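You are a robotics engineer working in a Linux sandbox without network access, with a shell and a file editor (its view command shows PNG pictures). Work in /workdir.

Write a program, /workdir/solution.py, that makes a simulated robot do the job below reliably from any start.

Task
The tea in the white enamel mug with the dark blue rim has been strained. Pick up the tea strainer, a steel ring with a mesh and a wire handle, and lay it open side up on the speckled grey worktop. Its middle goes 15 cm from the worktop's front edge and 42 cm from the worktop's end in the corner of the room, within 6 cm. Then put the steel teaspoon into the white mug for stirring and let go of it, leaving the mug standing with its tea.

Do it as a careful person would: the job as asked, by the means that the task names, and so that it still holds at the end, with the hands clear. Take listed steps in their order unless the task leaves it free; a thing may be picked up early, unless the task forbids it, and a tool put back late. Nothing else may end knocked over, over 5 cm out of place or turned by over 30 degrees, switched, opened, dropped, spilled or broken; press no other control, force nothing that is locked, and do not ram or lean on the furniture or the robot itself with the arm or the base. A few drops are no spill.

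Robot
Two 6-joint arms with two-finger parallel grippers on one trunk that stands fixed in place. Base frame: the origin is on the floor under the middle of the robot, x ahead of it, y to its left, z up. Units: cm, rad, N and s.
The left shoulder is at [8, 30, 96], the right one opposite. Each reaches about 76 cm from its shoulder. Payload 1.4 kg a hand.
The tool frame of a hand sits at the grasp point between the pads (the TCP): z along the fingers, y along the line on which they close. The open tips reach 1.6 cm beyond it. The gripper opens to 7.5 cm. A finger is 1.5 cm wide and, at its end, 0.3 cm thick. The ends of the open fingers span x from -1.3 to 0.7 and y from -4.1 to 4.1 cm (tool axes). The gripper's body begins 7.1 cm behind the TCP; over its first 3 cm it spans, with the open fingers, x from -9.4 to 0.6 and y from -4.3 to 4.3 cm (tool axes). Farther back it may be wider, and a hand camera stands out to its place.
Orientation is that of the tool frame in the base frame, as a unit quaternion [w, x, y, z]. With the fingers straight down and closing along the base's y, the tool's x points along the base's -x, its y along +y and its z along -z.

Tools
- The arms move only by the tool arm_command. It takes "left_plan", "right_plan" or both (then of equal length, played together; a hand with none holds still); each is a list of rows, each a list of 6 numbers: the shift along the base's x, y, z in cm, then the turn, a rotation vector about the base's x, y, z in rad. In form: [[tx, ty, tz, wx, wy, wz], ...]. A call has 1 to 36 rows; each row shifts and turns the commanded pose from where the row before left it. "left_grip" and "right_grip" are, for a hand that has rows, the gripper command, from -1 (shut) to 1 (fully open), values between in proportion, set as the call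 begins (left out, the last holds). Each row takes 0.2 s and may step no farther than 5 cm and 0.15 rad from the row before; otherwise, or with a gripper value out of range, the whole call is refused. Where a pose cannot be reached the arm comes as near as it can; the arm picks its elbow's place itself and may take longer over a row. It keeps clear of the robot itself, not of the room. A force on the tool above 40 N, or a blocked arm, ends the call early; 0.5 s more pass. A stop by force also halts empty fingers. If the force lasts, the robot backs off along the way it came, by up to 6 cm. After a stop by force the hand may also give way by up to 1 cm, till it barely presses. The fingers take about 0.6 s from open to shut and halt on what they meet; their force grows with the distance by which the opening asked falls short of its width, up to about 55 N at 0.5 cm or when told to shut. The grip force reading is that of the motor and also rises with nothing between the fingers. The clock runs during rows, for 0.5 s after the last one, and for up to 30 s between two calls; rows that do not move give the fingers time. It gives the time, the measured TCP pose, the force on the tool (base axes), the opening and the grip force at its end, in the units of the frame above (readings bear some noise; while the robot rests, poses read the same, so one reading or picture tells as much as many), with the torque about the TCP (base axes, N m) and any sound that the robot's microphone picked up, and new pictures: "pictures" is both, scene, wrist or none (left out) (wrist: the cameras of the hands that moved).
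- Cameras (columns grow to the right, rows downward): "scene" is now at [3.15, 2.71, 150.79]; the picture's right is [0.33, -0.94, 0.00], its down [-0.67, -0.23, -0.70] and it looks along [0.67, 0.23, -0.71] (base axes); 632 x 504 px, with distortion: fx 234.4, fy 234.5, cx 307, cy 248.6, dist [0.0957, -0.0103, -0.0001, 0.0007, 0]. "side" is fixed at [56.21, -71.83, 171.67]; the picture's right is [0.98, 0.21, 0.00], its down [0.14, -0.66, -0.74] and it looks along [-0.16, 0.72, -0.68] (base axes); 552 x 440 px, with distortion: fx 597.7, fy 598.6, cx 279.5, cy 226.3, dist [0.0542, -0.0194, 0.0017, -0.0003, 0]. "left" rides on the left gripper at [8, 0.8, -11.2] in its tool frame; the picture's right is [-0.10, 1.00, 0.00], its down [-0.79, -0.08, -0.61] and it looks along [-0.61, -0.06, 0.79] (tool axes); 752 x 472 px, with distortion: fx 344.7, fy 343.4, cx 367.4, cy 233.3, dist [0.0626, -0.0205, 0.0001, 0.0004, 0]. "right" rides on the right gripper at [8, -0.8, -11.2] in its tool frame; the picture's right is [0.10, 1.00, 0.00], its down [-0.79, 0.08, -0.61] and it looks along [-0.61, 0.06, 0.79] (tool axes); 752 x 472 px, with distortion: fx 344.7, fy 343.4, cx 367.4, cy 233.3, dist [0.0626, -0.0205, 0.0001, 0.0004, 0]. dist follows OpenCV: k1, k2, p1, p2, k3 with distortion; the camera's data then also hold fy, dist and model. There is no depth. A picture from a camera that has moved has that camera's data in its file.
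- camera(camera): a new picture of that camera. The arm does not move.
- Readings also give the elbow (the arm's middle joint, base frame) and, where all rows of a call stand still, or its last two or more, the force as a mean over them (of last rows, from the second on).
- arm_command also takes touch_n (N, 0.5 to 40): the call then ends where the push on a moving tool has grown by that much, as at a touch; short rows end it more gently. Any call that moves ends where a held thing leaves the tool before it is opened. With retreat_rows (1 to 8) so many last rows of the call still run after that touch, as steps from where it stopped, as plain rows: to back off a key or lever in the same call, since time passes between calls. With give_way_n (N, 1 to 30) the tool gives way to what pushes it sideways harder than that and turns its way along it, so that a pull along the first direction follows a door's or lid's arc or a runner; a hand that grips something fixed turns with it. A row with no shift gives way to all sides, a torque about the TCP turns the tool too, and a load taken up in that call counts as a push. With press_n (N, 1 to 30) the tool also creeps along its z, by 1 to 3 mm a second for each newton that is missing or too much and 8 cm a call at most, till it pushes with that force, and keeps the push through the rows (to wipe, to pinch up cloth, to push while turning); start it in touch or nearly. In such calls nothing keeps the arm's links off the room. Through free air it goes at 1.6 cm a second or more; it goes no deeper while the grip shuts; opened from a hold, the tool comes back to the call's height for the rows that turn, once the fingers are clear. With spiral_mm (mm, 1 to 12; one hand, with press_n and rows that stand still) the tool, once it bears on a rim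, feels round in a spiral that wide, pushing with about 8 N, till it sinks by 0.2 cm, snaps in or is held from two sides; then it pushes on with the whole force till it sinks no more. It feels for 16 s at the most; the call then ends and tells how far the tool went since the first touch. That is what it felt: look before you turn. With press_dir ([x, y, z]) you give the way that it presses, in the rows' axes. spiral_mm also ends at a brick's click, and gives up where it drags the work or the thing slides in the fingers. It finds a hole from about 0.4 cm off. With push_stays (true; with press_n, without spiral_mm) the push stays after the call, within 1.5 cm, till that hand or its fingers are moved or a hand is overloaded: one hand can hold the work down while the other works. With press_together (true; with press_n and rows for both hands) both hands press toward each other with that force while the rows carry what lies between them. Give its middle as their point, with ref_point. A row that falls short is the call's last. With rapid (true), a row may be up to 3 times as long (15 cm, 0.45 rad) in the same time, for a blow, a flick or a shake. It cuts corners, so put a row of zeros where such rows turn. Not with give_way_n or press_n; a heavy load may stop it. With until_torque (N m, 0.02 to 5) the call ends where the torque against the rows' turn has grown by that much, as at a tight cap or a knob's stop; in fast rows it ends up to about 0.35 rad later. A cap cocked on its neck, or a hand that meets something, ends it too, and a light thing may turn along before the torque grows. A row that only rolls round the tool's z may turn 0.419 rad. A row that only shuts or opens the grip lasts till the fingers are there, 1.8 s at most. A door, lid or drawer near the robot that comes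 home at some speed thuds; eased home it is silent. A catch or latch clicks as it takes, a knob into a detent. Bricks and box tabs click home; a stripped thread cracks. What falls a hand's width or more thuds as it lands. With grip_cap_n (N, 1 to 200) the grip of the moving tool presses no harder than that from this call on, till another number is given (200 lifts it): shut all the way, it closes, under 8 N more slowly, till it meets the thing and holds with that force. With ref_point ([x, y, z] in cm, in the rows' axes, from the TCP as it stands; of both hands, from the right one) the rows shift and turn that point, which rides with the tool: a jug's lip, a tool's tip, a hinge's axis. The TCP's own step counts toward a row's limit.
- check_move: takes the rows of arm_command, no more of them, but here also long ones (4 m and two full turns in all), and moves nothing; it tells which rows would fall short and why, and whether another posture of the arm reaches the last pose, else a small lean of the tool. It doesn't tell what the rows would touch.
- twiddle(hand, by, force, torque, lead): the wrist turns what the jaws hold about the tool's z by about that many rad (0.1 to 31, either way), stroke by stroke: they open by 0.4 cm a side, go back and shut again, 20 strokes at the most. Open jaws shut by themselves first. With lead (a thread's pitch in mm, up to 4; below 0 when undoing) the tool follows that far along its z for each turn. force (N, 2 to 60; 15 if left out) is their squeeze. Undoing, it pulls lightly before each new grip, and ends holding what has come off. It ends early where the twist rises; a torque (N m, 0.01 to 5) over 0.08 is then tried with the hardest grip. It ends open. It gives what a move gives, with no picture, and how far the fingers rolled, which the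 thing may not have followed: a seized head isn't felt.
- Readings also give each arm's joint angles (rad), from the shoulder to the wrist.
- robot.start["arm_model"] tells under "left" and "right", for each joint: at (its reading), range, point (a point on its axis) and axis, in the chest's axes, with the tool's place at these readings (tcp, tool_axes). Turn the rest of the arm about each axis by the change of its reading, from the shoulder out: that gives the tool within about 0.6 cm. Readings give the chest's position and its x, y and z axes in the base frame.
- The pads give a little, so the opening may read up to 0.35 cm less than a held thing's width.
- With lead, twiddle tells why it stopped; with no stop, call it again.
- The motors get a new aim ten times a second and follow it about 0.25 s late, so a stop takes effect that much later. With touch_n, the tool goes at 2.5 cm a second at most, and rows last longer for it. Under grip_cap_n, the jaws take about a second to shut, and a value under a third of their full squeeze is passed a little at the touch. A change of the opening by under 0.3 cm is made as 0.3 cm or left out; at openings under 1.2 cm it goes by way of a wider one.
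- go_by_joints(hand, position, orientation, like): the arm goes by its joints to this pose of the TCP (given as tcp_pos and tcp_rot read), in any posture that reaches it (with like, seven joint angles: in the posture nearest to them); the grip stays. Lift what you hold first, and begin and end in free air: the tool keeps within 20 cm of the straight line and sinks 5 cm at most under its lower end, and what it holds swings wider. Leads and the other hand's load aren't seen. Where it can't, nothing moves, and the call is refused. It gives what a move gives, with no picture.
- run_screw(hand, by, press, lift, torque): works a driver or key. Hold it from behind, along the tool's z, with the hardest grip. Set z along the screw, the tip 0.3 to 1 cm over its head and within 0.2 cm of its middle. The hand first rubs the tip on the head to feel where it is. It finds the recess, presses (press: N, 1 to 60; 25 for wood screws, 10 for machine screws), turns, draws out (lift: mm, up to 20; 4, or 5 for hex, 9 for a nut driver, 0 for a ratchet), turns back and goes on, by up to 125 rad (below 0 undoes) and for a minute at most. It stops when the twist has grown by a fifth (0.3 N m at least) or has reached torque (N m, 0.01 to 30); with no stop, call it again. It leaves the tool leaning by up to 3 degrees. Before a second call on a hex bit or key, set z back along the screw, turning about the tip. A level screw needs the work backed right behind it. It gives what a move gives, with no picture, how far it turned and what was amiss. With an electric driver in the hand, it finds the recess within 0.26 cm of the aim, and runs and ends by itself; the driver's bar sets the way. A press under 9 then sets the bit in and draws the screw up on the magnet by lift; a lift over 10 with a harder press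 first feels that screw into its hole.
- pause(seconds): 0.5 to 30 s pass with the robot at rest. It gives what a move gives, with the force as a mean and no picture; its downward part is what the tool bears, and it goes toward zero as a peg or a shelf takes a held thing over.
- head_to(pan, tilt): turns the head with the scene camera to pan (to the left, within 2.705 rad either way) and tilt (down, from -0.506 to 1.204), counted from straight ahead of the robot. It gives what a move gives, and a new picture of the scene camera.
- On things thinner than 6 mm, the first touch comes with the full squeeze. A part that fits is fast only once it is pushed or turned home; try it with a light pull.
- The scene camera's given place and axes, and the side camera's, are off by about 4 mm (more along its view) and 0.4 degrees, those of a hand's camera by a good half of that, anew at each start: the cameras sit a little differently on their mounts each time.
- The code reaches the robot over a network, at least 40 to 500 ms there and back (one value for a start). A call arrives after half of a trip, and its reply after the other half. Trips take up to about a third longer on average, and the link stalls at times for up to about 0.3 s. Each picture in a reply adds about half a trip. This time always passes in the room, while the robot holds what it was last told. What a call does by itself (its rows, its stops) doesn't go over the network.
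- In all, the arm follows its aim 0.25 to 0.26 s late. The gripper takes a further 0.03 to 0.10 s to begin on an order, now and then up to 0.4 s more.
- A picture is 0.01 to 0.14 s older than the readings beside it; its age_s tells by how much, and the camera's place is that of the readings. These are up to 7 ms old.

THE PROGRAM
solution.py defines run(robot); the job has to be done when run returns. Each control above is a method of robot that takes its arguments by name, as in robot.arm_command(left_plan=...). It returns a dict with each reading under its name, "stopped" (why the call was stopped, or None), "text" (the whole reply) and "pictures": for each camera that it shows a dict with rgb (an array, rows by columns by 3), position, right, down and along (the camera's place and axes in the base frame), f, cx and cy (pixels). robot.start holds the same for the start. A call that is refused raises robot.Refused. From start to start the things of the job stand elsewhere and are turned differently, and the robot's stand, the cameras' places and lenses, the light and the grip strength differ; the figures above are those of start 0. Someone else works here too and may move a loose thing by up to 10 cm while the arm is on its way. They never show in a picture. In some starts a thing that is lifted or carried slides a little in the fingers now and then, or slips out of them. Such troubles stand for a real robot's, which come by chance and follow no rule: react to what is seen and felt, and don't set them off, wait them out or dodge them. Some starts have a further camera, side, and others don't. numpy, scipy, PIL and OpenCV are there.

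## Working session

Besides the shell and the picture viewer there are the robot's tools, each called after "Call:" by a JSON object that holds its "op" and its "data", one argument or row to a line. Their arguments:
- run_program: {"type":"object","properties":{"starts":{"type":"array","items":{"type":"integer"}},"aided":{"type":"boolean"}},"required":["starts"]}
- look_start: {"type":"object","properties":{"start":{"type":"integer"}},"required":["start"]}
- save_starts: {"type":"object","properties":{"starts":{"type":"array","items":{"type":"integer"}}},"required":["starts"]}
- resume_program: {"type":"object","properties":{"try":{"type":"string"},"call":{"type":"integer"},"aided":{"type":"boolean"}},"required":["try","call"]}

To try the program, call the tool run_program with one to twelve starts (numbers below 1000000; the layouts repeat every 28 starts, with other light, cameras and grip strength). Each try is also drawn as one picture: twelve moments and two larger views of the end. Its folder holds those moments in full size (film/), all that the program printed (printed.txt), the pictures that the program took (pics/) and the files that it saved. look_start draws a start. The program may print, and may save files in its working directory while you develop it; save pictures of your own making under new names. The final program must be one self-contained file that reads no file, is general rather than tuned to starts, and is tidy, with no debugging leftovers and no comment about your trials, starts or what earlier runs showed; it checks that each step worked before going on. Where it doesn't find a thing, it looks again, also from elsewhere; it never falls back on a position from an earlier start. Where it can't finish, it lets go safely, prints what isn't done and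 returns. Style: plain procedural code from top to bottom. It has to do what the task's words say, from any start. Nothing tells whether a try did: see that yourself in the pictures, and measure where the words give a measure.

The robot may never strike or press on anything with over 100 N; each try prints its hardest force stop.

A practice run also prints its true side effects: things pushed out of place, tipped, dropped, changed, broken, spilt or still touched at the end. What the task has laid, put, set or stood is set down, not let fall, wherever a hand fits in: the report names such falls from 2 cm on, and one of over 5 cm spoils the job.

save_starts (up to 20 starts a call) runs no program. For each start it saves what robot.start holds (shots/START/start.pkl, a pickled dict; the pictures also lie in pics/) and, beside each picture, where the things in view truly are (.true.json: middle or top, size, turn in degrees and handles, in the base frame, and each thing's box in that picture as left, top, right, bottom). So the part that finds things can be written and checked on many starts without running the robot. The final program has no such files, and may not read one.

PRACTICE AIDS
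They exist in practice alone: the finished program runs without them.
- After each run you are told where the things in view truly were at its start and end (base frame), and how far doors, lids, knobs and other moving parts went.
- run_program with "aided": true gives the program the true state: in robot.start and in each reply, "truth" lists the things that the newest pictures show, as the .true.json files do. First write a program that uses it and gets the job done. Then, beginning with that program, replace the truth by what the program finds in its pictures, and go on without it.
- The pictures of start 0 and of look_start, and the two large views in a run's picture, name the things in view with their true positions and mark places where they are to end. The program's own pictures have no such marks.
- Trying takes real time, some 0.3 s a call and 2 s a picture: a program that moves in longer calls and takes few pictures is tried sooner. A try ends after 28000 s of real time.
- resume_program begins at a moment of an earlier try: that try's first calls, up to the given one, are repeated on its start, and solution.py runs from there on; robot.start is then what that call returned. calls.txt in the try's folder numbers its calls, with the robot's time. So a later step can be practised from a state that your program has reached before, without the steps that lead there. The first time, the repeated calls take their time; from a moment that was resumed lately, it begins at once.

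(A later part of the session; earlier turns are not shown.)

```bash
cd /workdir && cat src/20_see.py src/25_find.py
```

```text
# ---------------------------------------------------------------- pictures

def view_of(picture, zoom=1, region=None):
    """A picture freed of distortion and cut down to a region's points: log brightness, tint and projection."""
    lens = np.array([[picture["f"], 0, picture["cx"]], [0, picture.get("fy", picture["f"]), picture["cy"]], [0, 0, 1]])
    axes = np.array([picture[name] for name in ("right", "down", "along")], float)
    eye = np.array(picture["position"], float)
    to_camera = np.c_[axes, -axes @ eye]
    low, high = np.zeros(2), np.array(picture["rgb"].shape[1::-1])
    if region is not None:
        corners = np.clip(pixels({"matrix": lens @ to_camera}, region), low, high)
        low, high = corners.min(0), corners.max(0)
    cut = np.array([[zoom, 0, -zoom * low[0]], [0, zoom, -zoom * low[1]], [0, 0, 1]]) @ lens
    source = cv2.initUndistortRectifyMap(lens, np.array(picture.get("dist", [0.0] * 5)), None, cut,
                                         [int(zoom * n) for n in high - low], cv2.CV_32FC1)
    colour = cv2.remap(np.log(picture["rgb"].astype(np.float32) + 10), *source, cv2.INTER_CUBIC,
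                       borderMode=cv2.BORDER_REPLICATE)
    outside = cv2.remap(np.zeros(picture["rgb"].shape[:2], np.uint8), *source, cv2.INTER_NEAREST, borderValue=1)
    tint = colour - colour.mean(-1, keepdims=True)
    return {"light": colour.mean(-1), "tint": tint - np.median(tint[::4, ::4], (0, 1)), "hidden": outside,
            "matrix": cut @ to_camera, "eye": eye, "zoom": zoom}


def pixels(view, points):
    flat = points @ view["matrix"][:, :3].T + view["matrix"][:, 3]
    return flat[..., :2] / np.maximum(flat[..., 2:], 0.1)


def seen_at(view, image, x, y, z):
    """What an image of this view holds at a two-dimensional array of points."""
    where = pixels(view, np.stack(np.broadcast_arrays(x, y, z), -1)).astype(np.float32)
    return cv2.remap(image, np.clip(where, -1, 9999), None, cv2.INTER_LINEAR, borderMode=cv2.BORDER_REPLICATE)


def grown(mask, by):
    return cv2.dilate(mask.astype(np.uint8), cv2.getStructuringElement(cv2.MORPH_ELLIPSE, (2 * by + 1, 2 * by + 1)))


def broadly(image, size):
    """A brightness or tint image without its thin and small features."""
    middle = np.median(image[::8, ::8])
    levels = np.clip((image - middle) * 80 + 128.5, 0, 255).astype(np.uint8)
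    return (cv2.medianBlur(levels, size).astype(np.float32) - 128) / 80 + middle


def hide(view, points, filled=True):
    """Takes what lies within points, or only the strokes between pairs of them, out of later searches in this view."""
    drawn = np.clip(pixels(view, points.reshape(-1, 3)), -9999, 9999).astype(np.int32)
    if filled:
        hull = cv2.convexHull(drawn)
        cv2.fillConvexPoly(view["hidden"], hull, 1)
        cv2.polylines(view["hidden"], [hull], True, 1, 9)
    else:
        cv2.polylines(view["hidden"], drawn.reshape(-1, 2, 2), False, 1, 6)
    if "edges" in view:
        view["edges"][:, view["hidden"] > 0] = 0


def hide_gripper(view, tool, opening):
    hide(view, at(tool, np.stack(combinations([-9.4, 0.8], [-4.5, 4.5], [-6.0, -10.0]), -1)))
    for side in (-1, 1):
        hide(view, at(tool, (FINGER_CORNERS + [0, opening / 2, 0]) * [1, side, 1]))


def look(job, hand):
    """A new view from a hand's camera, once the arm has come to rest."""
    job["reply"] = job["robot"].arm_command(**{hand + "_plan": [[0.0] * 6]}, pictures="wrist")
    view = view_of(job["reply"]["pictures"][hand])
    hide_gripper(view, tool_pose(job, hand), opening_of(job, hand))
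    return view


# ---------------------------------------------------------------- matching outlines to pictures

def edge_maps(view):
    """For each direction, how much each pixel speaks for (up to 1) or against an edge or line running that way."""
    across, along = 0.55 + 0.55 * view["zoom"], 4.0
    rows, columns = np.mgrid[-10:11, -10:11]
    maps = np.empty((DIRECTIONS, *view["light"].shape), np.float32)
    for layer, angle in zip(maps, np.arange(DIRECTIONS) * np.pi / DIRECTIONS):
        a = (columns * np.cos(angle) + rows * np.sin(angle)) / along
        b = (rows * np.cos(angle) - columns * np.sin(angle)) / across
        bell = np.exp(-(a * a + b * b) / 2)
        step, line = b * bell, 0.7 * (b * b - np.average(b * b, weights=bell)) * bell
        energy = cv2.magnitude(*(cv2.filter2D(view["light"], -1, kernel / bell.sum()) for kernel in (step, line)))
        layer[:] = energy / (0.003 + np.exp(cv2.blur(np.log(energy + 0.002), (41, 41))))
    strongest = cv2.dilate(maps.max(0), np.ones((5, 5), np.uint8))
    maps -= 0.7 + 0.4 * maps.mean(0)
    maps *= (view["hidden"] == 0) / (2 + 0.85 * strongest)
    maps[:, [0, -1]] = maps[:, :, [0, -1]] = 0
    return maps


def match(view, outline, poses):
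    """How well the picture bears out an outline (pairs of points) at each pose: about 0 by chance, 1 at best."""
    if "edges" not in view:
        view["edges"] = edge_maps(view)
    height, width = view["light"].shape
    ends = np.c_[outline.reshape(-1, 3), np.ones(2 * len(outline))].T.astype(np.float32)
    scores = []
    for first in range(0, len(poses), 1000):
        flat = (view["matrix"] @ poses[first:first + 1000]).astype(np.float32).reshape(-1, 4) @ ends
        depth = np.maximum(flat[2::3], 0.1)
        u, v = flat[0::3] / depth, flat[1::3] / depth
        direction = np.rint(np.arctan2(v[:, 1::2] - v[:, ::2], u[:, 1::2] - u[:, ::2]) * (DIRECTIONS / np.pi))
        column = np.clip((u[:, 1::2] + u[:, ::2] + 1) / 2, 0, width - 1).astype(np.int32)
        row = np.clip((v[:, 1::2] + v[:, ::2] + 1) / 2, 0, height - 1).astype(np.int32)
        scores.append(view["edges"].take((direction.astype(np.int32) % DIRECTIONS * height + row) * width + column).mean(1))
    return np.concatenate(scores)


def best_of(rate, low, high, count):
    """The values between low and high that rate highest, and their rating: many random tries, then breeding."""
    dice = np.random.default_rng(0)
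    values = dice.uniform(low, high, (count, len(low)))
    rating = np.concatenate([rate(values[first:first + 20000]) for first in range(0, count, 20000)])
    for size in np.geomspace(1000, 100, 60).astype(int):
        best = np.argsort(-rating)[:size]
        values, rating = values[best], rating[best]
        stride = 10 ** dice.uniform(-2.0, 0.0, (size, 1)) * (dice.random(values.shape) < 0.8)
        bred = np.clip(values + stride * (dice.permutation(values) - dice.permutation(values)), low, high)
        bred_rating = rate(bred)
        better = bred_rating > rating
        values[better], rating[better] = bred[better], bred_rating[better]
    return values[np.argmax(rating)], rating.max()


def eye_in(view, pose):
    return at(np.linalg.inv(pose), view["eye"])


def fit(view, outline_for, guess, doubt, pivot=(0.0, 0.0, 0.0)):
    """The pose near guess that the picture bears out best, and the match of the part that can be seen there.

    doubt is how far the guess may well be off: along its x, y and z, and in degrees about them at pivot.
    """
    def nudged(values):
        x, y, z, roll, pitch, yaw = (values * doubt).T
        return (guess @ shift(pivot[0] + x, pivot[1] + y, pivot[2] + z) @ turn("z", yaw) @ turn("y", pitch)
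                @ turn("x", roll) @ shift(*np.negative(pivot)))

    values = np.zeros(6)
    for reach, count in ((2.5, 50000), (0.7, 3000)):
        outline = outline_for(eye_in(view, nudged(values)))
        values, _ = best_of(lambda v: match(view, outline, nudged(v)) - 0.004 * (v * v).sum(1),
                            values - reach, values + reach, count)
    pose = nudged(values)
    hidden = seen_at(view, view["hidden"], *at(pose, outline).T).mean()
    return pose, match(view, outline, pose[None])[0] / max(1 - hidden, 0.6)


# ---------------------------------------------------------------- outlines, each for an eye in the thing's frame

def strokes(points, length):
    """A line through points, cut into pieces of about that length."""
    points = np.array(points, float)
    way = np.r_[0, np.cumsum(np.linalg.norm(np.diff(points, axis=0), axis=1))]
    stations = np.linspace(0, way[-1], max(2, round(way[-1] / length) + 1))
    points = np.stack([np.interp(stations, way, axis) for axis in points.T], -1)
    return np.stack([points[:-1], points[1:]], 1)


def arc(radius, z, start=0.0, end=360.0):
    angles = np.radians(np.linspace(start, end, 41))
    return np.stack([radius * np.cos(angles), radius * np.sin(angles), np.full(41, z)], -1)


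def flanks(pieces, radius, eye):
    """Both edges of a rod along the pieces. Its radius may differ along x, y and z."""
    sideways = np.cross(pieces[:, 1] - pieces[:, 0], pieces.mean(1) - eye)
    sideways *= radius / np.linalg.norm(sideways, axis=1, keepdims=True)
    return np.concatenate([pieces + sideways[:, None], pieces - sideways[:, None]])


def silhouette(sections, eye, count):
    """The outline, in count pieces, of a body given as a row of cross-sections."""
    ahead = sections.mean((0, 1)) - eye
    axes = Rotation.align_vectors([UP], [ahead / np.linalg.norm(ahead)])[0].as_matrix()
    local, scale = (sections - eye) @ axes.T, 50 * np.linalg.norm(ahead)
    flat = local[..., :2] / np.maximum(local[..., 2:], 1) * scale + 600
    mask = np.zeros((1200, 1200), np.uint8)
    for pair in zip(flat, flat[1:]):
        cv2.fillConvexPoly(mask, cv2.convexHull(np.rint(np.concatenate(pair)).astype(np.int32)), 1)
    border = max(cv2.findContours(mask, cv2.RETR_EXTERNAL, cv2.CHAIN_APPROX_NONE)[0], key=len)
    pieces = strokes(border[:, 0], cv2.arcLength(border, False) / count)
    nearest = np.linalg.norm(pieces.mean(1)[:, None] - flat.reshape(-1, 2), axis=-1).argmin(1)
    rays = np.concatenate([(pieces - 600) / scale, np.ones((len(pieces), 2, 1))], -1)
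    return eye + rays * local[..., 2].ravel()[nearest, None, None] @ axes


def mug_outline(eye):
    facing = np.degrees(np.arctan2(eye[1], eye[0]))
    half = np.degrees(np.arccos(4.04 / max(4.04, np.hypot(*eye[:2]))))
    rim = arc(4.13, 7.78) if eye[2] > MUG_HEIGHT else arc(4.13, 7.78, facing - half, facing + half)
    parts = [flanks(strokes(rim, 0.9), [0.12, 0.12, 0.2], eye)]
    if half > 45:
        parts += [strokes([end + UP, end + 7 * UP], 0.8) for end in arc(4.04, 0, facing - half, facing + half)[[0, -1]]]
        parts.append(strokes(arc(3.94, 0.17, facing - half + 10, facing + half - 10), 0.8))
    return np.concatenate(parts)


def mug_handle_outline():
    return strokes(at(shift(4.9, 0, 4.5) @ turn("x", 90.0), arc(2.4, 0, -100, 100)), 0.5)


def strainer_outline(eye):
    wire = strokes(np.r_[STRAINER_WIRE, STRAINER_WIRE[-2::-1] * [1, -1, 1]], 0.8)
    bowl = np.array([arc(radius, z) for radius, z in STRAINER_BOWL])
    return np.concatenate([flanks(wire, 0.06, eye), strokes(arc(3.2, 0.15), 0.8), silhouette(bowl, eye, 30)])


def spoon_outline(eye):
    x = np.linspace(-7, 7, 85)[:, None]
    width, height, hollow = (np.interp(x, SPOON_SHAPE[0], row) for row in SPOON_SHAPE[1:])
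    side, up, _ = arc(1.0, 0).T
    sections = np.broadcast_arrays(x, width * side, height + 0.04 * up - hollow * np.minimum(up, 0) ** 2)
    return silhouette(np.stack(sections, -1), eye, 70)


# How each thing is fitted to a hand's view: doubt and pivot as in fit, and the least match that counts as seen.
MUG = {"name": "mug", "outline": mug_outline, "doubt": np.array([1.3, 1.3, 1.0, 3, 3, 0]), "pivot": (0, 0, 8), "enough": 0.28}
STRAINER = {"name": "strainer", "outline": strainer_outline, "doubt": np.array([1.3, 1.3, 1.0, 3, 3, 5]), "pivot": (-7, 0, 0),
            "enough": 0.17, "balls": STRAINER_BALLS}
SPOON = {"name": "spoon", "outline": spoon_outline, "doubt": np.array([1.3, 1.3, 0.9, 2, 3, 4]), "pivot": (0, 0, 0),
         "enough": 0.18, "balls": SPOON_BALLS}


# ---------------------------------------------------------------- finding the things

def find_edges(view):
    """The worktop's front edge, over the green doors, and its end, a dark line along the left wall; or None."""
    x = np.arange(22, 75, 0.1)
    green = np.median(seen_at(view, view["tint"][..., 1], x, np.arange(-15, 15, 0.3)[:, None], WORKTOP - SLAB), 0)
    drop = sum(-width * ndimage.gaussian_filter1d(green, width, order=1) for width in (4, 30))
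    front = x[np.argmax(drop)]
    y = np.arange(45, 90, 0.1)
    light = seen_at(view, view["light"], front + np.arange(12, 46, 0.3)[:, None], y, WORKTOP)
    darker = np.median(-ndimage.gaussian_filter(light, (6, 2.5), order=(0, 1)), 0)
    wall = np.median(light[:, 70:] - light[:, 5:-65], 0)
    line = np.maximum(darker[:-70], 0) * wall
    note('edges', drop.max(), line.max() * 1e3, np.max(line * (np.abs(y[:-70] - y[np.argmax(line)]) > 2)) * 1e3) #DEV
    return (front, y[np.argmax(line)] - 0.4) if drop.max() > 0.02 and line.max() > 0.001 else None


def coloured(view):
    """Where a view shows sizeable patches of colour."""
    return np.linalg.norm(broadly(view["tint"], 15), axis=-1) > 0.1


def work_area(job):
    """The lowest and the highest x, y and heading for a thing in the front part of the worktop."""
    return [job["front"], -40.0, -200.0], [job["front"] + FREE_DEPTH - 3, job["end"] - 10, 200.0]


def on_worktop(values):
    x, y, yaw = values.T
    return shift(x, y, WORKTOP) @ turn("z", yaw)


def find_mug(job, view, size):
    """Pose (handle along x) and match of a mug that is size times as wide, deep and tall as the enamel one."""
    eye, stretch = view["eye"], np.diag([*size, 1])

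    def facing(values):
        x, y, _ = values.T
        return shift(x, y, WORKTOP) @ turn("z", np.degrees(np.arctan2(eye[1] - y, eye[0] - x))) @ stretch

    body = mug_outline(np.array([50.0, 0, eye[2] - WORKTOP]))
    (x, y, _), score = best_of(lambda values: match(view, body, facing(values)), *work_area(job), 40000)
    poses = shift(x, y, WORKTOP) @ turn("z", np.arange(-180, 180, 4.0))
    return poses[np.argmax(match(view, mug_handle_outline(), poses @ stretch))], score


def map_grid():
    return np.indices(MAP_SHAPE) * MAP_STEP + MAP_CORNER[:, None, None]


def footprint(pose, balls):
    """A map of the distance from some balls, seen from above."""
    x, y = map_grid()
    return np.min([np.hypot(x - centre[0], y - centre[1]) - radius
                   for centre, radius in zip(at(pose, balls[:, :3]), balls[:, 3])], 0)


def map_worktop(job, view):
    """Notes the worktop's edges, the mugs and the other obstacles from a view of the head. False if they don't show."""
    if "mug" not in job:
        edges = find_edges(view)
        if edges is None:
            return False
        job["front"], job["end"] = edges
    blueness = np.clip(view["tint"][..., 2] - view["tint"][..., 0], 0.2, 1.0)
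    blue, blue_score = find_mug(job, {**view, "light": blueness}, BLUE_MUG_SIZE)
    mug, score = find_mug(job, {**view, "hidden": view["hidden"] | grown(blueness > 0.5, 3)}, (1, 1, 1))
    note('mugs', score, blue_score) #DEV
    if score < 0.22:
        return False
    x, y = map_grid()
    job["mug"], job["mugs"] = mug, [mug]
    job.setdefault("expected", mug[:2, 3])
    job["clutter"] = [(22.0, job["front"] + FREE_DEPTH - x), (7.3, footprint(mug, MUG_BALLS[1:]))]
    if blue_score > 0.14:
        job["mugs"].append(blue @ np.diag([*BLUE_MUG_SIZE, 1]))
        job["clutter"].append((MUG_HEIGHT * BLUE_MUG_SIZE[2], footprint(blue, MUG_BALLS)))
    flat = seen_at(view, coloured(view) * (1 - grown(without_mugs(job, view)["hidden"], 4)), x, y, WORKTOP + 0.5)
    flat[(x < job["front"] + 1) | (y > job["end"] - 3)] = 0
    if flat.any():
        job["clutter"].append((1.0, MAP_STEP * (ndimage.distance_transform_edt(flat == 0)
                                                - ndimage.distance_transform_edt(flat))))
    return True


def without_mugs(job, view):
    view = {**view, "hidden": view["hidden"].copy()}
    for mug in job["mugs"]:
        hide(view, at(mug, np.r_[arc(MUG_RADIUS, 0), arc(MUG_RADIUS, MUG_HEIGHT)]))
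        hide(view, at(mug, flanks(mug_handle_outline(), 0.5, eye_in(view, mug))))
    return view


def bare_worktop(job, view):
    """A view that keeps only the small things on the bare worktop, and how strongly each place glints."""
    view = {**view, "hidden": view["hidden"].copy()}
    hide(view, np.stack(combinations([job["front"] + FREE_DEPTH, 150], [-60, 80], [WORKTOP, WORKTOP + 30]), -1))
    at_the_back = view["hidden"] > 0
    hide(view, np.stack(combinations([job["front"] - 2], [-60, 80], [WORKTOP - 2, WORKTOP - 40]), -1))
    if job["laid"] is not None:
        hide(view, at(job["laid"], strainer_outline(80 * UP)))
    view = without_mugs(job, view)
    ground = broadly(view["light"], 41)
    steps = cv2.morphologyEx(ground, cv2.MORPH_GRADIENT, np.ones((9, 9), np.uint8)) > 0.22
    level = np.median(seen_at(view, ground, job["front"] + np.arange(3, 30.0)[:, None], np.arange(-25, 45.0), WORKTOP))
    _, patch, sizes, _ = cv2.connectedComponentsWithStats((broadly(view["light"], 9) < level - 0.7).astype(np.uint8))
    dark = (patch > 0) & ((sizes[patch, cv2.CC_STAT_AREA] > 600) | np.isin(patch, patch[at_the_back]))
    hidden = 1 - grown(1 - grown(view["hidden"] | grown(steps | coloured(view), 3) | grown(dark, 12), 14), 14)
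    detail = (view["light"] - ground) * (hidden == 0)
    unrest = np.sqrt(cv2.GaussianBlur(cv2.GaussianBlur(detail, (0, 0), 1.5) ** 2, (0, 0), 4))
    return {**view, "light": detail, "hidden": hidden, "glint": np.tanh(unrest / 0.2)}


def find_strainer_on_mug(job, view):
    """Pose and match of the strainer, with its handle on the mug's rim and its bowl in the mug or on the far rim."""
    def across_mug(values):
        yaw, along, aside, slope = values.T
        slope = slope + np.interp(along, [5.0, 6.0, 7.2, 8.6], [0, 12, 20, SLOPE_ON_MUG])
        return job["mug"] @ turn("z", yaw) @ shift(-4.2, aside, MUG_HEIGHT + 0.1) @ turn("y", -slope) @ shift(along, 0, 0)

    view = {**view, "hidden": view["hidden"].copy()}
    hide(view, at(job["mug"], np.r_[mug_outline(eye_in(view, job["mug"])), mug_handle_outline()]), filled=False)
    outline = strainer_outline(80 * UP)
    values, score = best_of(lambda v: match(view, outline, across_mug(v)), [-200, 4, -1.5, -4], [200, 10, 1.5, 4], 60000)
    return across_mug(values), score


def search_worktop(job, thing, rate):
    """The place that rates highest for a thing, and its rating.

    Places count for less far from where it is expected, and where a close look has missed it.
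    """
    def weighed(values):
        places = on_worktop(values)
        weight = np.interp(np.linalg.norm(values[:, :2] - job["expected"], axis=1), [22, 50], [1, 0.6])
        for spot in job["ruled out"]:
            weight[np.linalg.norm(at(places, thing["balls"][0, :3])[:, :2] - spot[:2], axis=1) < 2.5] *= 0.6
        return rate(places) * weight

    values, score = best_of(weighed, *work_area(job), 400000)
    return on_worktop(values), score


def strainer_at_rest():
    return shift(0, 0, BOWL_DEPTH + 0.1) @ turn("y", -SLOPE_ON_WORKTOP)


def find_strainer(job, view):
    """The strainer's pose on the mug or on the worktop, or None."""
    pose, score = find_strainer_on_mug(job, view)
    note('strainer on mug', score) #DEV
    if score > 0.09:
        return pose
    view, outline = bare_worktop(job, view), strainer_outline(80 * UP)
    place, score = search_worktop(job, STRAINER, lambda places: match(view, outline, places @ strainer_at_rest()))
    note('strainer on worktop', score, place[:2, 3], heading(place)) #DEV
    return place @ strainer_at_rest() if score > 0.1 else None


def find_spoon(job, view):
    """The spoon's pose on the worktop, found by its outline and the glint of its bowl, or None."""
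    def rate(places):
        return match(view, outline, places) + 0.3 * seen_at(view, view["glint"], *at(places, [[4.8, 0, 1.0]]).T)[0]

    view, outline = bare_worktop(job, view), spoon_outline(80 * UP)
    place, score = search_worktop(job, SPOON, rate)
    note('spoon on worktop', score, place[:2, 3], heading(place)) #DEV
    return place if score > 0.33 else None
```

```bash
cd /workdir && cat src/30_plan.py src/40_flow.py
```

```text
# ---------------------------------------------------------------- choosing grips and places

STRAINER_OPENING, SPOON_OPENING, RELEASE_OPENING = 5.0, 3.4, 2.6


def backed_off(tools, back, up):
    return shift(0, 0, up) @ tools @ shift(0, 0, -back)


def gripping_cost(job, hand, tools, opening, cost):
    """Like awkwardness, for the whole way of the fingers from opening to shut."""
    worst = np.zeros(len(tools))
    for part in (1.0, 0.5, 0.0):
        worst = np.maximum(worst, awkwardness(job, hand, tools, part * opening, np.where(np.isfinite(worst), cost, np.inf)))
    return worst


def plan_look(job, hand, near, points, distance):
    """A tool pose close to near from which the hand's camera looks down on points from about that distance."""
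    steps = np.arange(-18, 19, 3)
    dx, dy, dz, nod = combinations(steps, steps, np.arange(0, 16, 3), [-15, 0, 15, 30, 45])
    tools = shift(dx, dy, dz) @ near @ turn("y", -nod)
    sight = {**job[hand]["sight"], "hidden": np.pad(job[hand]["sight"]["hidden"][30:-30, 30:-30], 30, constant_values=1)}
    hide_gripper(sight, np.eye(4), opening_of(job, hand))
    hidden = seen_at(sight, sight["hidden"], *at(np.linalg.inv(tools), points).T).mean(0)
    ray = at(tools, sight["eye"]) - points.mean(0)
    steepness = np.degrees(np.arctan2(ray[:, 2], np.hypot(ray[:, 0], ray[:, 1])))
    cost = (12 * hidden + ((np.linalg.norm(ray, axis=1) - distance) / 8) ** 2 + (np.maximum(0, 60 - steepness) / 20) ** 2
            + np.sqrt(dx ** 2 + dy ** 2 + dz ** 2) / 15 + np.abs(nod) / 40 + np.maximum(0, 1 - dz / 3))
    cost = awkwardness(job, hand, tools, opening_of(job, hand), cost)
    check(np.isfinite(cost.min()), f"the {hand} hand has nowhere to look from")
    i = np.argmin(cost); note('  look', dx[i], dy[i], dz[i], nod[i], 'hid', hidden[i], 'steep', steepness[i], 'cost', cost[i]) #DEV
    return tools[np.argmin(cost)]


def strainer_hold(along, tilt):
    return shift(along, 0, 0) @ pointing_down(tilt) @ shift(0, 0, -0.3)


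def strainer_places(job):
    """Poses in which the strainer may be let go, bowl on the worktop, and what speaks against each."""
    steps = np.arange(-4, 4.1, 1.0)
    dx, dy, yaw = combinations(steps, steps, np.arange(-180, 180, 15))
    goal = strainer_goal(job)
    flat = shift(goal[0] + dx, goal[1] + dy, WORKTOP + BOWL_DEPTH) @ turn("z", yaw) @ shift(-STRAINER_MIDDLE, 0, 0)
    balls = at(flat, STRAINER_BALLS[:, :3])
    gap = (gap_to_things(job, balls) - STRAINER_BALLS[:, 3]).min(1)
    ring_off = np.linalg.norm(flat[:, :2, 3] - goal, axis=1)
    cost = (np.hypot(dx, dy) / 3) ** 2 + 0.4 * np.maximum(0, ring_off - 3.5) + 3 * np.maximum(0, 1 - gap / 3.5) ** 2
    cost[(gap < 0.8) | (np.hypot(dx, dy) > TOLERANCE - 1.5) | (balls[..., 0].min(1) < job["front"] + 1)] = np.inf
    best = np.argsort(cost)[:500]
    return flat[best], cost[best]


def plan_laying(job, hand, hold, places):
    """The best tool pose for letting go of the strainer, and its cost."""
    flat, place_cost = places
    index, slope, roll = combinations(np.arange(len(flat)), [9, 4, 0], [-25, -12, 0, 12, 25])
    index = index.astype(int)
    tools = flat[index] @ turn("y", -slope) @ turn("x", roll) @ hold
    cost = place_cost[index] + (9 - slope) / 9 + (roll / 20) ** 2
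    cost = awkwardness(job, hand, tools, STRAINER_OPENING, cost)
    cost = awkwardness(job, hand, backed_off(tools, 1, 4), STRAINER_OPENING, cost)
    return tools[np.argmin(cost)], cost.min()


def plan_strainer(job, strainer):
    """The hand, its pose on the strainer's handle before it shuts and its hold afterwards, or None."""
    along, tilt, skew, roll = combinations([-11.6, -10.8, -9.0, -7.0], np.arange(-20, 46, 5), [-20, -10, 0, 10, 20],
                                           np.arange(-28, 29, 7))
    grips = shift(along, 0, 0) @ turn("x", roll) @ turn("z", skew) @ strainer_hold(0, tilt)
    tools = strainer @ grips
    base_cost = (skew / 12) ** 2 + (roll / 14) ** 2 + ((tilt - 20) / 40) ** 2
    base_cost[at(tools, FINGERTIP)[:, 2] < WORKTOP + FINGERTIP_RADIUS] = np.inf
    places = strainer_places(job)
    best_cost, best = np.inf, None
    for hand in HANDS:
        cost = gripping_cost(job, hand, tools, STRAINER_OPENING, base_cost)
        cost = awkwardness(job, hand, backed_off(tools, 2.5, 2.5), STRAINER_OPENING, cost)
        for lean in np.unique(tilt):
            i = np.argmin(np.where(tilt == lean, cost, np.inf))
            if tilt[i] == lean and cost[i] < best_cost:
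                hold = strainer_hold(along[i], lean)
                total = cost[i] + plan_laying(job, hand, hold, places)[1]
                if total < best_cost:
                    best_cost, best = total, (hand, grips[i], hold)
                    NOTE = (hand, along[i], lean, skew[i], roll[i], cost[i], total) #DEV
    if best: note('strainer plan', NOTE) #DEV
    return best


def spoon_grip(along, flip, tilt, skew=0.0, roll=0.0):
    """The tool in the lying spoon's frame, fingertips on the worktop at both sides of the handle."""
    return (shift(along, 0, FINGERTIP_RADIUS) @ turn("x", roll) @ turn("z", flip + skew) @ pointing_down(tilt)
            @ shift(*-FINGERTIP))


def plan_dipping(job, hand, hold):
    """Tool poses with the spoon's bowl over the mug and down in it, and their cost."""
    azimuth, slope, spin = combinations(np.arange(0, 360, 15), [52, 58, 66, 76, 88], np.arange(0, 360, 15))
    attitude = turn("z", azimuth) @ turn("y", slope) @ turn("x", spin) @ shift(*-SPOON_TIP) @ hold
    ahead = at(turn("z", azimuth), [1, 0, 0]).T / np.tan(np.radians(slope))
    x, y = job["mug"][:2, 3]
    inside = shift(x + 3.0 * ahead[0], y + 3.0 * ahead[1], WORKTOP + 1.0) @ attitude
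    over = shift(x + 0.8 * ahead[0], y + 0.8 * ahead[1], WORKTOP + MUG_HEIGHT + 2.0) @ attitude
    cost = awkwardness(job, hand, over, 1.0, np.abs(slope - 58) / 15)
    cost = awkwardness(job, hand, inside, RELEASE_OPENING, cost)
    cost = awkwardness(job, hand, backed_off(inside, 4, 1), RELEASE_OPENING, cost)
    best = np.argmin(cost)
    return over[best], inside[best], cost[best]


def picking_cost(job, hand, tools, cost, opening=SPOON_OPENING):
    """Adds to cost what speaks against going down on the worktop at these tool poses."""
    cost = cost + 2 * np.maximum(0, job["front"] + 0.8 - at(tools, FINGERTIP)[:, 0])
    cost = gripping_cost(job, hand, tools, opening, cost)
    return awkwardness(job, hand, backed_off(tools, 2.5, 2.0), opening, cost)


def spoon_places(job, dipping):
    """Free places where the spoon would lie well for being taken to the mug, and their cost."""
    x, y, yaw = combinations(job["front"] + np.arange(3.5, 26, 2.0), np.arange(-30, 31, 2.0), np.arange(-180, 180, 15))
    places = shift(x, y, WORKTOP) @ turn("z", yaw)
    balls = at(places, SPOON_BALLS[:, :3])
    gap = np.minimum(gap_to_things(job, balls), balls[..., 0] - job["front"]) - SPOON_BALLS[:, 3]
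    places, gap = places[gap.min(1) > 1.5], gap.min(1)[gap.min(1) > 1.5]
    cost = np.full(len(places), np.inf)
    for (hand, flip, tilt), onward in dipping.items():
        if np.isfinite(onward) and tilt >= 10:
            cost = np.minimum(cost, picking_cost(job, hand, places @ spoon_grip(-3.3, flip, tilt), onward))
    cost += 2 * np.maximum(0, 1 - gap / 4.5)
    best = np.argsort(cost)[:2000]
    return places[best], cost[best]


def plan_spoon(job, spoon, dipping):
    """How to take the spoon: hand, grip and hold, and a tool pose to put it down at if it must be turned first."""
    along, flip, tilt, skew, roll, width = combinations([-5.6, -4.4, -3.3, -2.2, -1.0, 1.0], [0, 180], SPOON_TILTS,
                                                        np.arange(-48, 49, 12), [-16, -8, 0, 8, 16], [SPOON_OPENING, 2.3])
    opening = width / np.cos(np.radians(skew)) + 1.5 * np.abs(np.tan(np.radians(skew)))
    grips = spoon_grip(along, flip, tilt, skew, roll)
    base_cost = np.abs(skew) / 12 + (roll / np.interp(along, [-3.3, 0.5], [6, 12])) ** 2 + SPOON_OPENING - width
    base_cost += 0.5 * np.maximum(0, -3.3 - along) ** 2
    picking = {hand: picking_cost(job, hand, spoon @ grips, base_cost, opening) for hand in HANDS}
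    best_cost, best = np.inf, None
    for hand in HANDS:
        cost = picking[hand] + [dipping[hand, f, t] for f, t in zip(flip, tilt)]
        cost[along > -3] = np.inf
        i = np.argmin(cost)
        if cost[i] < best_cost:
            best_cost, best = cost[i], (hand, grips[i], opening[i], spoon_grip(along[i], flip[i], tilt[i]), None)
            NOTE = (hand, along[i], flip[i], tilt[i], skew[i], roll[i], picking[hand][i], cost[i]) #DEV
    regrip = 3.0
    if best_cost <= regrip + min(dipping.values()):
        note('spoon plan', NOTE) #DEV
        return best
    places, place_cost = spoon_places(job, dipping)
    place_cost += 0.05 * np.linalg.norm(places[:, :2, 3] - spoon[:2, 3], axis=1)
    index, lean = combinations(np.arange(len(places)), np.arange(-45, 46, 15))
    index = index.astype(int)
    for hand in HANDS:
        tried = set()
        for i in np.argsort(picking[hand]):
            if not regrip + picking[hand][i] + place_cost.min(initial=np.inf) < best_cost:
                break
            if (along[i], flip[i], tilt[i]) in tried:
                continue
            tried.add((along[i], flip[i], tilt[i]))
            hold = spoon_grip(along[i], flip[i], tilt[i])
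            tools = places[index] @ turn("x", lean) @ hold
            cost = regrip + picking[hand][i] + place_cost[index] + (lean / 35) ** 2
            cost = picking_cost(job, hand, tools, np.where(cost < best_cost, cost, np.inf))
            if cost.min() < best_cost:
                best_cost, best = cost.min(), (hand, grips[i], opening[i], hold, tools[np.argmin(cost)])
                k = np.argmin(cost); NOTE = (hand, along[i], flip[i], tilt[i], skew[i], roll[i], picking[hand][i], 'to', *places[index[k], :2, 3], heading(places[index[k]]), lean[k], place_cost[index[k]], cost[k]) #DEV
    if best: note('spoon plan', NOTE) #DEV
    return best


SPOON_TILTS = np.arange(-30, 51, 5.0)


def dipping_costs(job):
    """For each hand and way of holding the spoon, the cost of getting the spoon into the mug."""
    return {(hand, flip, tilt): plan_dipping(job, hand, spoon_grip(-3.3, flip, tilt))[2] + ((tilt - 30) / 50) ** 2 + flip / 360
            for hand in HANDS for flip in (0, 180) for tilt in SPOON_TILTS}


def strainer_goal(job):
    return np.array([job["front"] + FROM_FRONT, job["end"] - FROM_END])


# ---------------------------------------------------------------- looking around

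HEAD_POSES = [(0.15, 0.85), (0.45, 0.75), (-0.1, 0.95)]


def head_views(job):
    """Views of the head, turned one way after another, with the arms out of the way. Each renews the map."""
    for hand in HANDS:
        park(job, hand)
    region = np.stack(combinations([22, 100], [-50, 90], [WORKTOP - 6, WORKTOP + 9]), -1)
    for pan, tilt in HEAD_POSES:
        if job["head"] != (pan, tilt):
            job["robot"].head_to(pan=pan, tilt=tilt)
            job["head"] = (pan, tilt)
        job["robot"].tag = 'survey' #DEV
        view = view_of(job["robot"].camera(camera="scene")["pictures"]["scene"], 2, region)
        if map_worktop(job, view):
            yield view


def locate(job, thing, find):
    for view in head_views(job):
        pose = find(job, view)
        if pose is not None:
            return pose
    job["ruled out"] = []
    raise Setback(f"the {thing['name']} doesn't show in any picture")


def recognise(view, thing, guess, share=1.0):
    """A thing's pose in a hand's view; the guess is off by about that share of the usual doubt."""
    doubt = thing["doubt"] * np.repeat([share, np.sqrt(share)], 3)
    pose, score = fit(view, thing["outline"], guess, doubt, thing["pivot"])
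    note('  see', thing['name'], share, 'score', score, 'moved', dev(guess @ shift(*thing['pivot']), pose @ shift(*thing['pivot']))) #DEV
    check(score > thing["enough"], f"the {thing['name']} isn't where it was expected")
    return pose


def inspect(job, hand, thing, pose, near):
    """Brings the hand's camera over a thing and gives the thing's pose as this hand sees it."""
    points = at(pose, thing["outline"](80 * UP)[:, 0])
    travel(job, hand, plan_look(job, hand, near, points, 20.0), job[hand]["load"])
    job["robot"].tag = 'wide' #DEV
    view = look(job, hand)
    if thing is STRAINER and pose[2, 3] > WORKTOP + MUG_HEIGHT - 1:
        return recognise(view, thing, recognise(view, MUG, job["mug"]) @ np.linalg.inv(job["mug"]) @ pose, 0.4)
    return recognise(view, thing, pose)


# ---------------------------------------------------------------- taking things

def aimed(planned, seen, grip):
    """The tool's pose for a grip on a thing that is seen a little off its planned place and heading."""
    tool = turn("z", heading(seen) - heading(planned)) @ planned @ grip
    tool[:3, 3] = at(seen, grip[:3, 3])
    return tool


def close_in(job, hand, thing, pose, grip, opening):
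    """Brings the open fingers to just short of their grip, looking on the way. Gives the thing's pose as last seen."""
    job["ruled out"].append(at(pose, thing["balls"][0, :3]))
    seen = inspect(job, hand, thing, pose, backed_off(pose @ grip, 2.5, 2.5))
    job["ruled out"], job["expected"] = [], pose[:2, 3]
    job[hand]["failed"].append(joints_for(job[hand], pose @ grip)[0])
    hover = backed_off(aimed(pose, seen, grip), 2.5, 2.5)
    if clearance(job, hand, hover, FULL_OPENING, touching=True) < 2:
        set_opening(job, hand, opening)
    travel(job, hand, hover)
    job["robot"].tag = 'hover' #DEV
    seen = recognise(look(job, hand), thing, seen, 0.55)
    set_opening(job, hand, opening)
    return seen


def as_obstacle(pose, balls):
    return [(at(pose, part[:, :3])[:, 2].max() + 1 - WORKTOP, footprint(pose, part)) for part in (balls[:3], balls[3:])]


def lift(job, hand, thing, hold, widths):
    """Lifts what the fingers have shut on, and checks by its width that it is the thing's handle."""
    arm = job[hand]
    arm["taken at"], arm["load"] = tool_pose(job, hand), held_balls(hold, thing["balls"])
    state(job, hand, thing, hold, 'shut') #DEV
    check(widths[0] < opening_of(job, hand) < widths[1], f"the fingers haven't got the {thing['name']} by its handle")
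    go_straight(job, hand, backed_off(arm["taken at"], 0.5, 3.0), 1.0)
    state(job, hand, thing, hold, 'lifted') #DEV
    check(widths[0] < opening_of(job, hand) < widths[1], f"the {thing['name']} has slipped")
    arm["failed"] = []


def let_go(job, hand, opening, back, up):
    set_opening(job, hand, opening)
    job[hand]["load"] = None
    go_straight(job, hand, backed_off(job[hand]["aim"], back, up), 1.0)


def recover(job):
    """After a setback, puts back what a hand still holds and draws the hands away."""
    for hand in HANDS:
        arm = job[hand]
        if arm["load"] is None:
            continue
        job["expected"] = tool_pose(job, hand)[:2, 3]
        if opening_of(job, hand) > 0.05 and np.linalg.norm(tool_pose(job, hand)[:3, 3] - arm["taken at"][:3, 3]) > 0.5:
            travel(job, hand, backed_off(arm["taken at"], 0.5, 3.0), arm["load"])
            go_straight(job, hand, arm["taken at"], 0.8)
        let_go(job, hand, opening_of(job, hand) + 2.2, 2.5, 3.5)


# ---------------------------------------------------------------- the job

def lay_strainer(job):
    job["laid"], job["loose"] = None, []
    strainer = locate(job, STRAINER, find_strainer)
    plan = plan_strainer(job, strainer)
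    check(plan, "no grip on the strainer is within reach")
    hand, grip, hold = plan
    job["loose"] = as_obstacle(strainer, STRAINER_BALLS)
    seen = close_in(job, hand, STRAINER, strainer, grip, STRAINER_OPENING)
    settle(job, hand, aimed(strainer, seen, grip))
    job["robot"].tag = 'at' #DEV
    recognise(look(job, hand), STRAINER, seen, 0.25)
    set_opening(job, hand, 0)
    job["loose"] = []
    lift(job, hand, STRAINER, hold, (1.0, 2.1))

    place, cost = plan_laying(job, hand, hold, strainer_places(job))
    travel(job, hand, backed_off(place, 0, 4), job[hand]["load"])
    state(job, hand, STRAINER, hold, 'over') #DEV
    go_straight(job, hand, backed_off(place, 0, 1.2), 0.8)
    touch_down(job, hand, 2.4)
    state(job, hand, STRAINER, hold, 'down') #DEV
    let_go(job, hand, STRAINER_OPENING, 1.0, 5.0)
    state(job, hand, STRAINER, hold, 'laid') #DEV

    released = place @ np.linalg.inv(hold)
    laid = shift(*released[:2, 3], WORKTOP) @ turn("z", heading(released)) @ strainer_at_rest()
    job["expected"], job["loose"] = laid[:2, 3], as_obstacle(laid, STRAINER_BALLS)
    inspect(job, hand, STRAINER, laid, job[hand]["aim"])
    laid = locate(job, STRAINER, find_strainer)
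    off = np.linalg.norm(at(laid, [STRAINER_MIDDLE, 0, 0])[:2] - strainer_goal(job))
    note('laid off goal', off) #DEV
    check(off < TOLERANCE - 0.7, f"the strainer lies {off:.1f} cm from its place")
    job["laid"], job["loose"] = laid, as_obstacle(laid, STRAINER_BALLS)


def take_spoon(job):
    """Picks the spoon up. Gives the hand, its hold and, if the spoon must be turned first, where to put it down."""
    spoon = locate(job, SPOON, find_spoon)
    plan = plan_spoon(job, spoon, dipping_costs(job))
    check(plan, "no grip on the spoon is within reach")
    hand, grip, opening, hold, put = plan
    seen = close_in(job, hand, SPOON, spoon, grip, opening)
    settle(job, hand, backed_off(aimed(spoon, seen, grip), 0, 2.0))
    go_straight(job, hand, shift(0, 0, -1.0) @ job[hand]["aim"], 0.6)
    touch_down(job, hand, 4.0)
    tip = at(tool_pose(job, hand), FINGERTIP)
    note('  tip over seen', at(np.linalg.inv(seen), tip) - at(grip, FINGERTIP), 'over worktop', tip[2] - WORKTOP - FINGERTIP_RADIUS) #DEV
    job["robot"].tag = 'at' #DEV
    seen = recognise(look(job, hand), SPOON, seen, 0.3)
    note('  tip over seen', at(np.linalg.inv(seen), tip) - at(grip, FINGERTIP)) #DEV
    set_opening(job, hand, 1.6)
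    go_straight(job, hand, shift(0, 0, -0.1 - opening / 2 * abs(grip[2, 1])) @ job[hand]["aim"])
    set_opening(job, hand, 0)
    lift(job, hand, SPOON, hold, (0.06, 0.95))
    return hand, hold, put


def stand_spoon(job):
    hand, hold, put = take_spoon(job)
    if put is not None:
        travel(job, hand, backed_off(put, 0, 3), job[hand]["load"])
        go_straight(job, hand, backed_off(put, 0, 1.0), 0.8)
        touch_down(job, hand, 2.4)
        state(job, hand, SPOON, hold, 'put') #DEV
        let_go(job, hand, SPOON_OPENING, 2.5, 3.5)
        job["expected"] = put[:2, 3]
        hand, hold, put = take_spoon(job)
        check(put is None, "the spoon still lies awkwardly")

    over, inside, cost = plan_dipping(job, hand, hold)
    check(np.isfinite(cost), "the spoon can't be brought into the mug in this grip")
    seen = inspect(job, hand, MUG, job["mug"], over)
    offset = shift(*(at(seen, MUG_HEIGHT * UP) - at(job["mug"], MUG_HEIGHT * UP)) * [1, 1, 0.5])
    note('  mug offset', offset[:3, 3], 'dip cost', cost) #DEV
    state(job, hand, SPOON, hold, 'looked') #DEV
    travel(job, hand, offset @ over, job[hand]["load"])
    settle(job, hand, offset @ over)
    job["robot"].tag = 'over'; job['robot'].arm_command(**{hand + "_plan": [[0.0] * 6]}, pictures="both") #DEV
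    state(job, hand, SPOON, hold, 'over') #DEV
    go_straight(job, hand, offset @ inside, 1.0)
    state(job, hand, SPOON, hold, 'in') #DEV
    let_go(job, hand, RELEASE_OPENING, 4.0, 1.0)
    state(job, hand, SPOON, hold, 'free') #DEV
    go_straight(job, hand, backed_off(job[hand]["aim"], 0, 3))
    set_opening(job, hand, FULL_OPENING)
    travel(job, hand, plan_look(job, hand, job[hand]["aim"], at(job["mug"], arc(5.5, 9)), 20.0))
    job["robot"].tag = 'done'; look(job, hand) #DEV
    next(head_views(job)) #DEV


def keep_trying(job, step):
    """Repeats a step of the job, from a new look each time, until it has worked. False if it doesn't."""
    for _ in range(8):
        try:
            recover(job)
            step(job)
            return True
        except (Setback, job["robot"].Refused) as trouble:
            print("Setback:", trouble)
            note('SETBACK', len(job['robot'].log) - 1, trouble) #DEV
    return False


def run(robot):
    job = {"robot": robot, "reply": robot.start, "head": None, "ruled out": [], "loose": [], "laid": None}
    for hand in HANDS:
        tool, view = tool_pose(job, hand), view_of(robot.start["pictures"][hand])
        job[hand] = read_arm(robot.start["arm_model"][hand], np.array(robot.start["chest position"]))
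        job[hand].update(aim=tool, load=None, failed=[], sight={"matrix": view["matrix"] @ tool, "eye": eye_in(view, tool),
                                                     "hidden": view["hidden"]})
    if not keep_trying(job, lay_strainer):
        print("Not done: the strainer isn't in its place, and the spoon isn't in the mug.")
    else:
        job["expected"] = job["mug"][:2, 3]
        if not keep_trying(job, stand_spoon):
            print("Not done: the spoon isn't in the mug.")
    recover(job)
    for hand in HANDS:
        park(job, hand)
```

```bash
cd /workdir && cat dev/aid.py dev/spy.py dev/pics.py dev/data.py dev/lib.py dev/t3.py; ls; ls runs 2>/dev/null
```

```text
import sys
NOTES=sys.stdout
def note(*a):
    def f(x):
        if isinstance(x,(tuple,list,np.ndarray)): return '['+' '.join(f(y) for y in x)+']'
        return f'{x:.2f}'.rstrip('0').rstrip('.') if isinstance(x,(float,np.floating)) else str(x)
    print(*[f(x) for x in a],file=NOTES,flush=True)

def true_world(job,T,strainer=False):
    e=lambda t:np.array([np.cos(np.radians(t['yaw'])),np.sin(np.radians(t['yaw']))])
    m=T['enamel mug'];b=T['mug'];top=T['store unit worktop']['top']
    mug=np.array(m['centre'][:2])-1.6*e(m);bl=np.array(b['centre'][:2])-1.9*e(b)
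    X,Y=np.indices(MAP_SHAPE)*MAP_STEP+MAP_CORNER[:,None,None]
    disc=lambda c,r: np.hypot(X-c[0],Y-c[1])-r
    mid=np.minimum.reduce([disc(bl,3.9),disc(bl+5*e(b),1.2),disc(bl+6.7*e(b),1)])
    hd=np.minimum(disc(mug+5.2*e(m),1),disc(mug+6.6*e(m),1))
    low=outside_corner(Y-(top[1]-14),top[0]-23.5-X)
    job.update(loose=[],front=top[0]-30,end=top[1]+70,mug=shift(*mug,WORKTOP)@turn("z",m["yaw"]),clutter=[(9.5,mid),(7.3,hd),(1.,low),(22,top[0]+6-X)])
    if strainer:
        s=T['tea strainer'];c=np.array(s['centre'][:2])
        job['clutter'].append((4.5,np.minimum.reduce([disc(c+4.7*e(s),3.5)]+[disc(c-k*e(s),1) for k in range(9)])))
def true_spoon(T):
    t=T['teaspoon'];return shift(t['centre'][0],t['centre'][1],WORKTOP)@turn('z',t['yaw'])
def true_strainer(T):
    t=T['tea strainer'];return shift(*t['centre'])@turn('z',t['yaw'])@turn('y',-t['tilt'])@shift(4.4,0,0.85)@turn('y',-13.)
def dev(a,b):
    d=np.linalg.inv(a)@b;return np.r_[d[:3,3],np.degrees(Rotation.from_matrix(d[:3,:3]).as_rotvec())].round(1)
def state(job,hand,thing,hold,tag):
    r=job['reply'];inv=np.linalg.inv(tool_pose(job,hand));t=job['robot'].T.get('teaspoon' if thing is SPOON else 'tea strainer')
    a=[' ',len(job['robot'].log)-1,tag,'open',r[hand+'_opening'],'Fz',r[hand+'_force'][2]]
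    if t:
        P=tool_pose(job,hand)@np.linalg.inv(hold)
        a+=['true',t['centre'],t['yaw'],t['tilt'],'off',(at(np.linalg.inv(P),t['centre'])-([0,0,.7] if thing is SPOON else [-4.48,0,.16])).round(1)]
    note(*a)


import pickle, time, traceback
KEEP=('tea strainer','teaspoon','enamel mug','mug','store unit worktop')
class Spy:
    def __init__(s,r): s.r=r; s.start=r.start; s.Refused=r.Refused; s.log=[]; s.T={}; s.tag=''; s.last=r.start; s.add('start',{},r.start)
    def add(s,name,kw,rep):
        rep=dict(rep)
        rep['truth']=[t for t in rep.get('truth',[]) if t['name'] in KEEP]
        for t in rep['truth']: s.T[t['name']]=t
        if 'time' in rep: s.last=rep
        s.log.append((s.tag or name,{**s.last,**rep},kw)); s.tag=''
    def __getattr__(s,name):
        def f(**kw):
            rep=getattr(s.r,name)(**kw); s.add(name,kw,rep)
            if rep.get('stopped') or 'out of reach' in rep['text'] or 'sound' in rep['text']:
                note('  !! call',len(s.log)-1,rep.get('stopped'),[l[:150] for l in rep['text'].split('\n') if 'reach' in l or 'sound' in l])
            return rep
        return f
_run=run
def run(robot):
    global NOTES
    NOTES=open('notes.txt','w')
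    spy=Spy(robot)
    try: _run(spy)
    except Exception: print(traceback.format_exc())
    pickle.dump(spy.log,open('log.pkl','wb'))
import sys,glob,pickle; sys.path.insert(0,'/workdir/dev')
from show import grid,proj
import cv2,numpy as np
# usage: pics.py cols scale run:start:tag,tag ...
ims=[]
for a in sys.argv[3:]:
    run,st,tags=a.split(':');tags=tags.split(',')
    L=pickle.load(open(f'/workdir/runs/{int(run):03d}_start{st}/log.pkl','rb'))
    for i,(t,r,c) in enumerate(L):
        for cam,p in r['pictures'].items():
            if t in tags or str(i) in tags or t+'/'+cam in tags:
                im=p['rgb'][:,:,::-1].copy()
                if cam in('left','right'): im=im[::-1,::-1].copy()
                else:
                    u=proj(p,[52,3,95.])[0];im=cv2.resize(cv2.getRectSubPix(im,(251,157),tuple(map(float,u))),None,fx=3,fy=3,interpolation=cv2.INTER_CUBIC)
                cv2.putText(im,f'{st}: {i} {t}',(5,25),0,.9,(0,0,255),2);ims.append(im)
grid(ims,int(sys.argv[1]),'/workdir/v/a.png',float(sys.argv[2]))
import sys,glob,pickle,json,re; sys.path.insert(0,'/workdir/dev')
import numpy as np
from kin import start,truth
def logs(pattern='*'):
    for f in sorted(glob.glob(f'/workdir/runs/{pattern}/log.pkl')):
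        yield f.split('/')[-2].replace('_start',':').lstrip('0'),pickle.load(open(f,'rb'))
def pictures(tags,pattern='00[56]*',cams=('scene','left','right')):
    for name,L in logs(pattern):
        T={}
        for i,(t,r,c) in enumerate(L):
            T={**T,**{x['name']:x for x in r.get('truth',[])}}
            for cam,p in r['pictures'].items():
                if t in tags and cam in cams: yield f'{name}:{i}:{t}',cam,p,T,r
def shots():
    for s in sorted(int(f.split('/')[-1]) for f in glob.glob('/workdir/shots/*')):
        r=start(s); yield f'{s}','scene',r['pictures']['scene'],truth(s),r
import sys,time; sys.path.insert(0,'/workdir/dev')
from data import *
from show import grid
for _f in ('src/10_head.py','src/20_see.py','src/25_find.py','src/30_plan.py','dev/aid.py'):
    try: exec(compile(open('/workdir/'+_f).read(),_f,'exec'))
    except FileNotFoundError: pass
def mkview(cam,p,r):
    v=view_of(p,2,np.stack(combinations([22,100],[-50,90],[85,100]),-1)) if cam=='scene' else view_of(p)
    if cam!='scene': hide_gripper(v,tool_pose({'reply':r},cam),r[cam+'_opening'])
    return v
def bgr(v): return np.clip(np.exp(v['light'][...,None]+v['tint'])*150/np.exp(np.percentile(v['light'],70))-10,0,255).astype(np.uint8)[...,::-1].copy()
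def true_mug(T):
    m=T['enamel mug'];a=np.radians(m['yaw']);return shift(m['centre'][0]-1.6*np.cos(a),m['centre'][1]-1.6*np.sin(a),WORKTOP)
def tile(v,items,label,size=300,flip=None,margin=1.25):
    pts=[pixels(v,at(p,o.reshape(-1,3))).reshape(-1,2,2) for o,p,c in items]
    H,W=v['light'].shape
    a=np.clip(np.concatenate([q.reshape(-1,2) for q in pts]),0,[W,H]);c=(a.min(0)+a.max(0))/2;k=size/max(60,np.ptp(a,axis=0).max()*margin)
    if v['zoom']==1: k=-k
    A=np.array([[k,0,size/2-k*c[0]],[0,k,size/2-k*c[1]]]);im=cv2.warpAffine(bgr(v),A,(size,size),flags=cv2.INTER_CUBIC)
    for q,(o,p,col) in zip(pts,items):
        for m in np.clip(q.mean(1)*k+A[:,2],-99,999): cv2.circle(im,(int(m[0]*8),int(m[1]*8)),6,col,-1,cv2.LINE_AA,3)
    cv2.putText(im,label,(2,13),0,.45,(0,255,255),1);return im
def dev(a,b):
    d=np.linalg.inv(a)@b;return np.r_[d[:3,3],np.degrees(Rotation.from_matrix(d[:3,:3]).as_rotvec())].round(1)
import lib,io
from lib import *
d=start(0);job={h:{**read_arm(d['arm_model'][h],np.array([0,0,96.])),'failed':[]} for h in HANDS}
for s in map(int,sys.argv[1:]) if sys.argv[1:] else range(28):
    lib.NOTES=io.StringIO()
    T=truth(s);true_world(job,T);t=time.time()
    r=plan_strainer(job,true_strainer(T))
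    if not r: note('NONE')
    true_world(job,T,True);t=time.time();dp=dipping_costs(job);t1=time.time()-t
    r=plan_spoon(job,true_spoon(T),dp)
    if not r: note('NONE',min(dp.values()))
    print(s,round(time.time()-t,1),lib.NOTES.getvalue().replace('\n',' ').replace(' plan',''))
build.sh
crop.py
dev
mont.py
pics
runs
shots
solution.py
src
start0
summ.py
v
003_start0
004_start0
005_start1
005_start3
006_start11
006_start13
006_start17
006_start2
006_start21
006_start23
006_start3
006_start5
008_start1
009_start16
009_start18
009_start4
010_start0
010_start13
010_start14
010_start16
010_start17
010_start2
010_start23
010_start24
010_start26
010_start3
010_start4
010_start5
```

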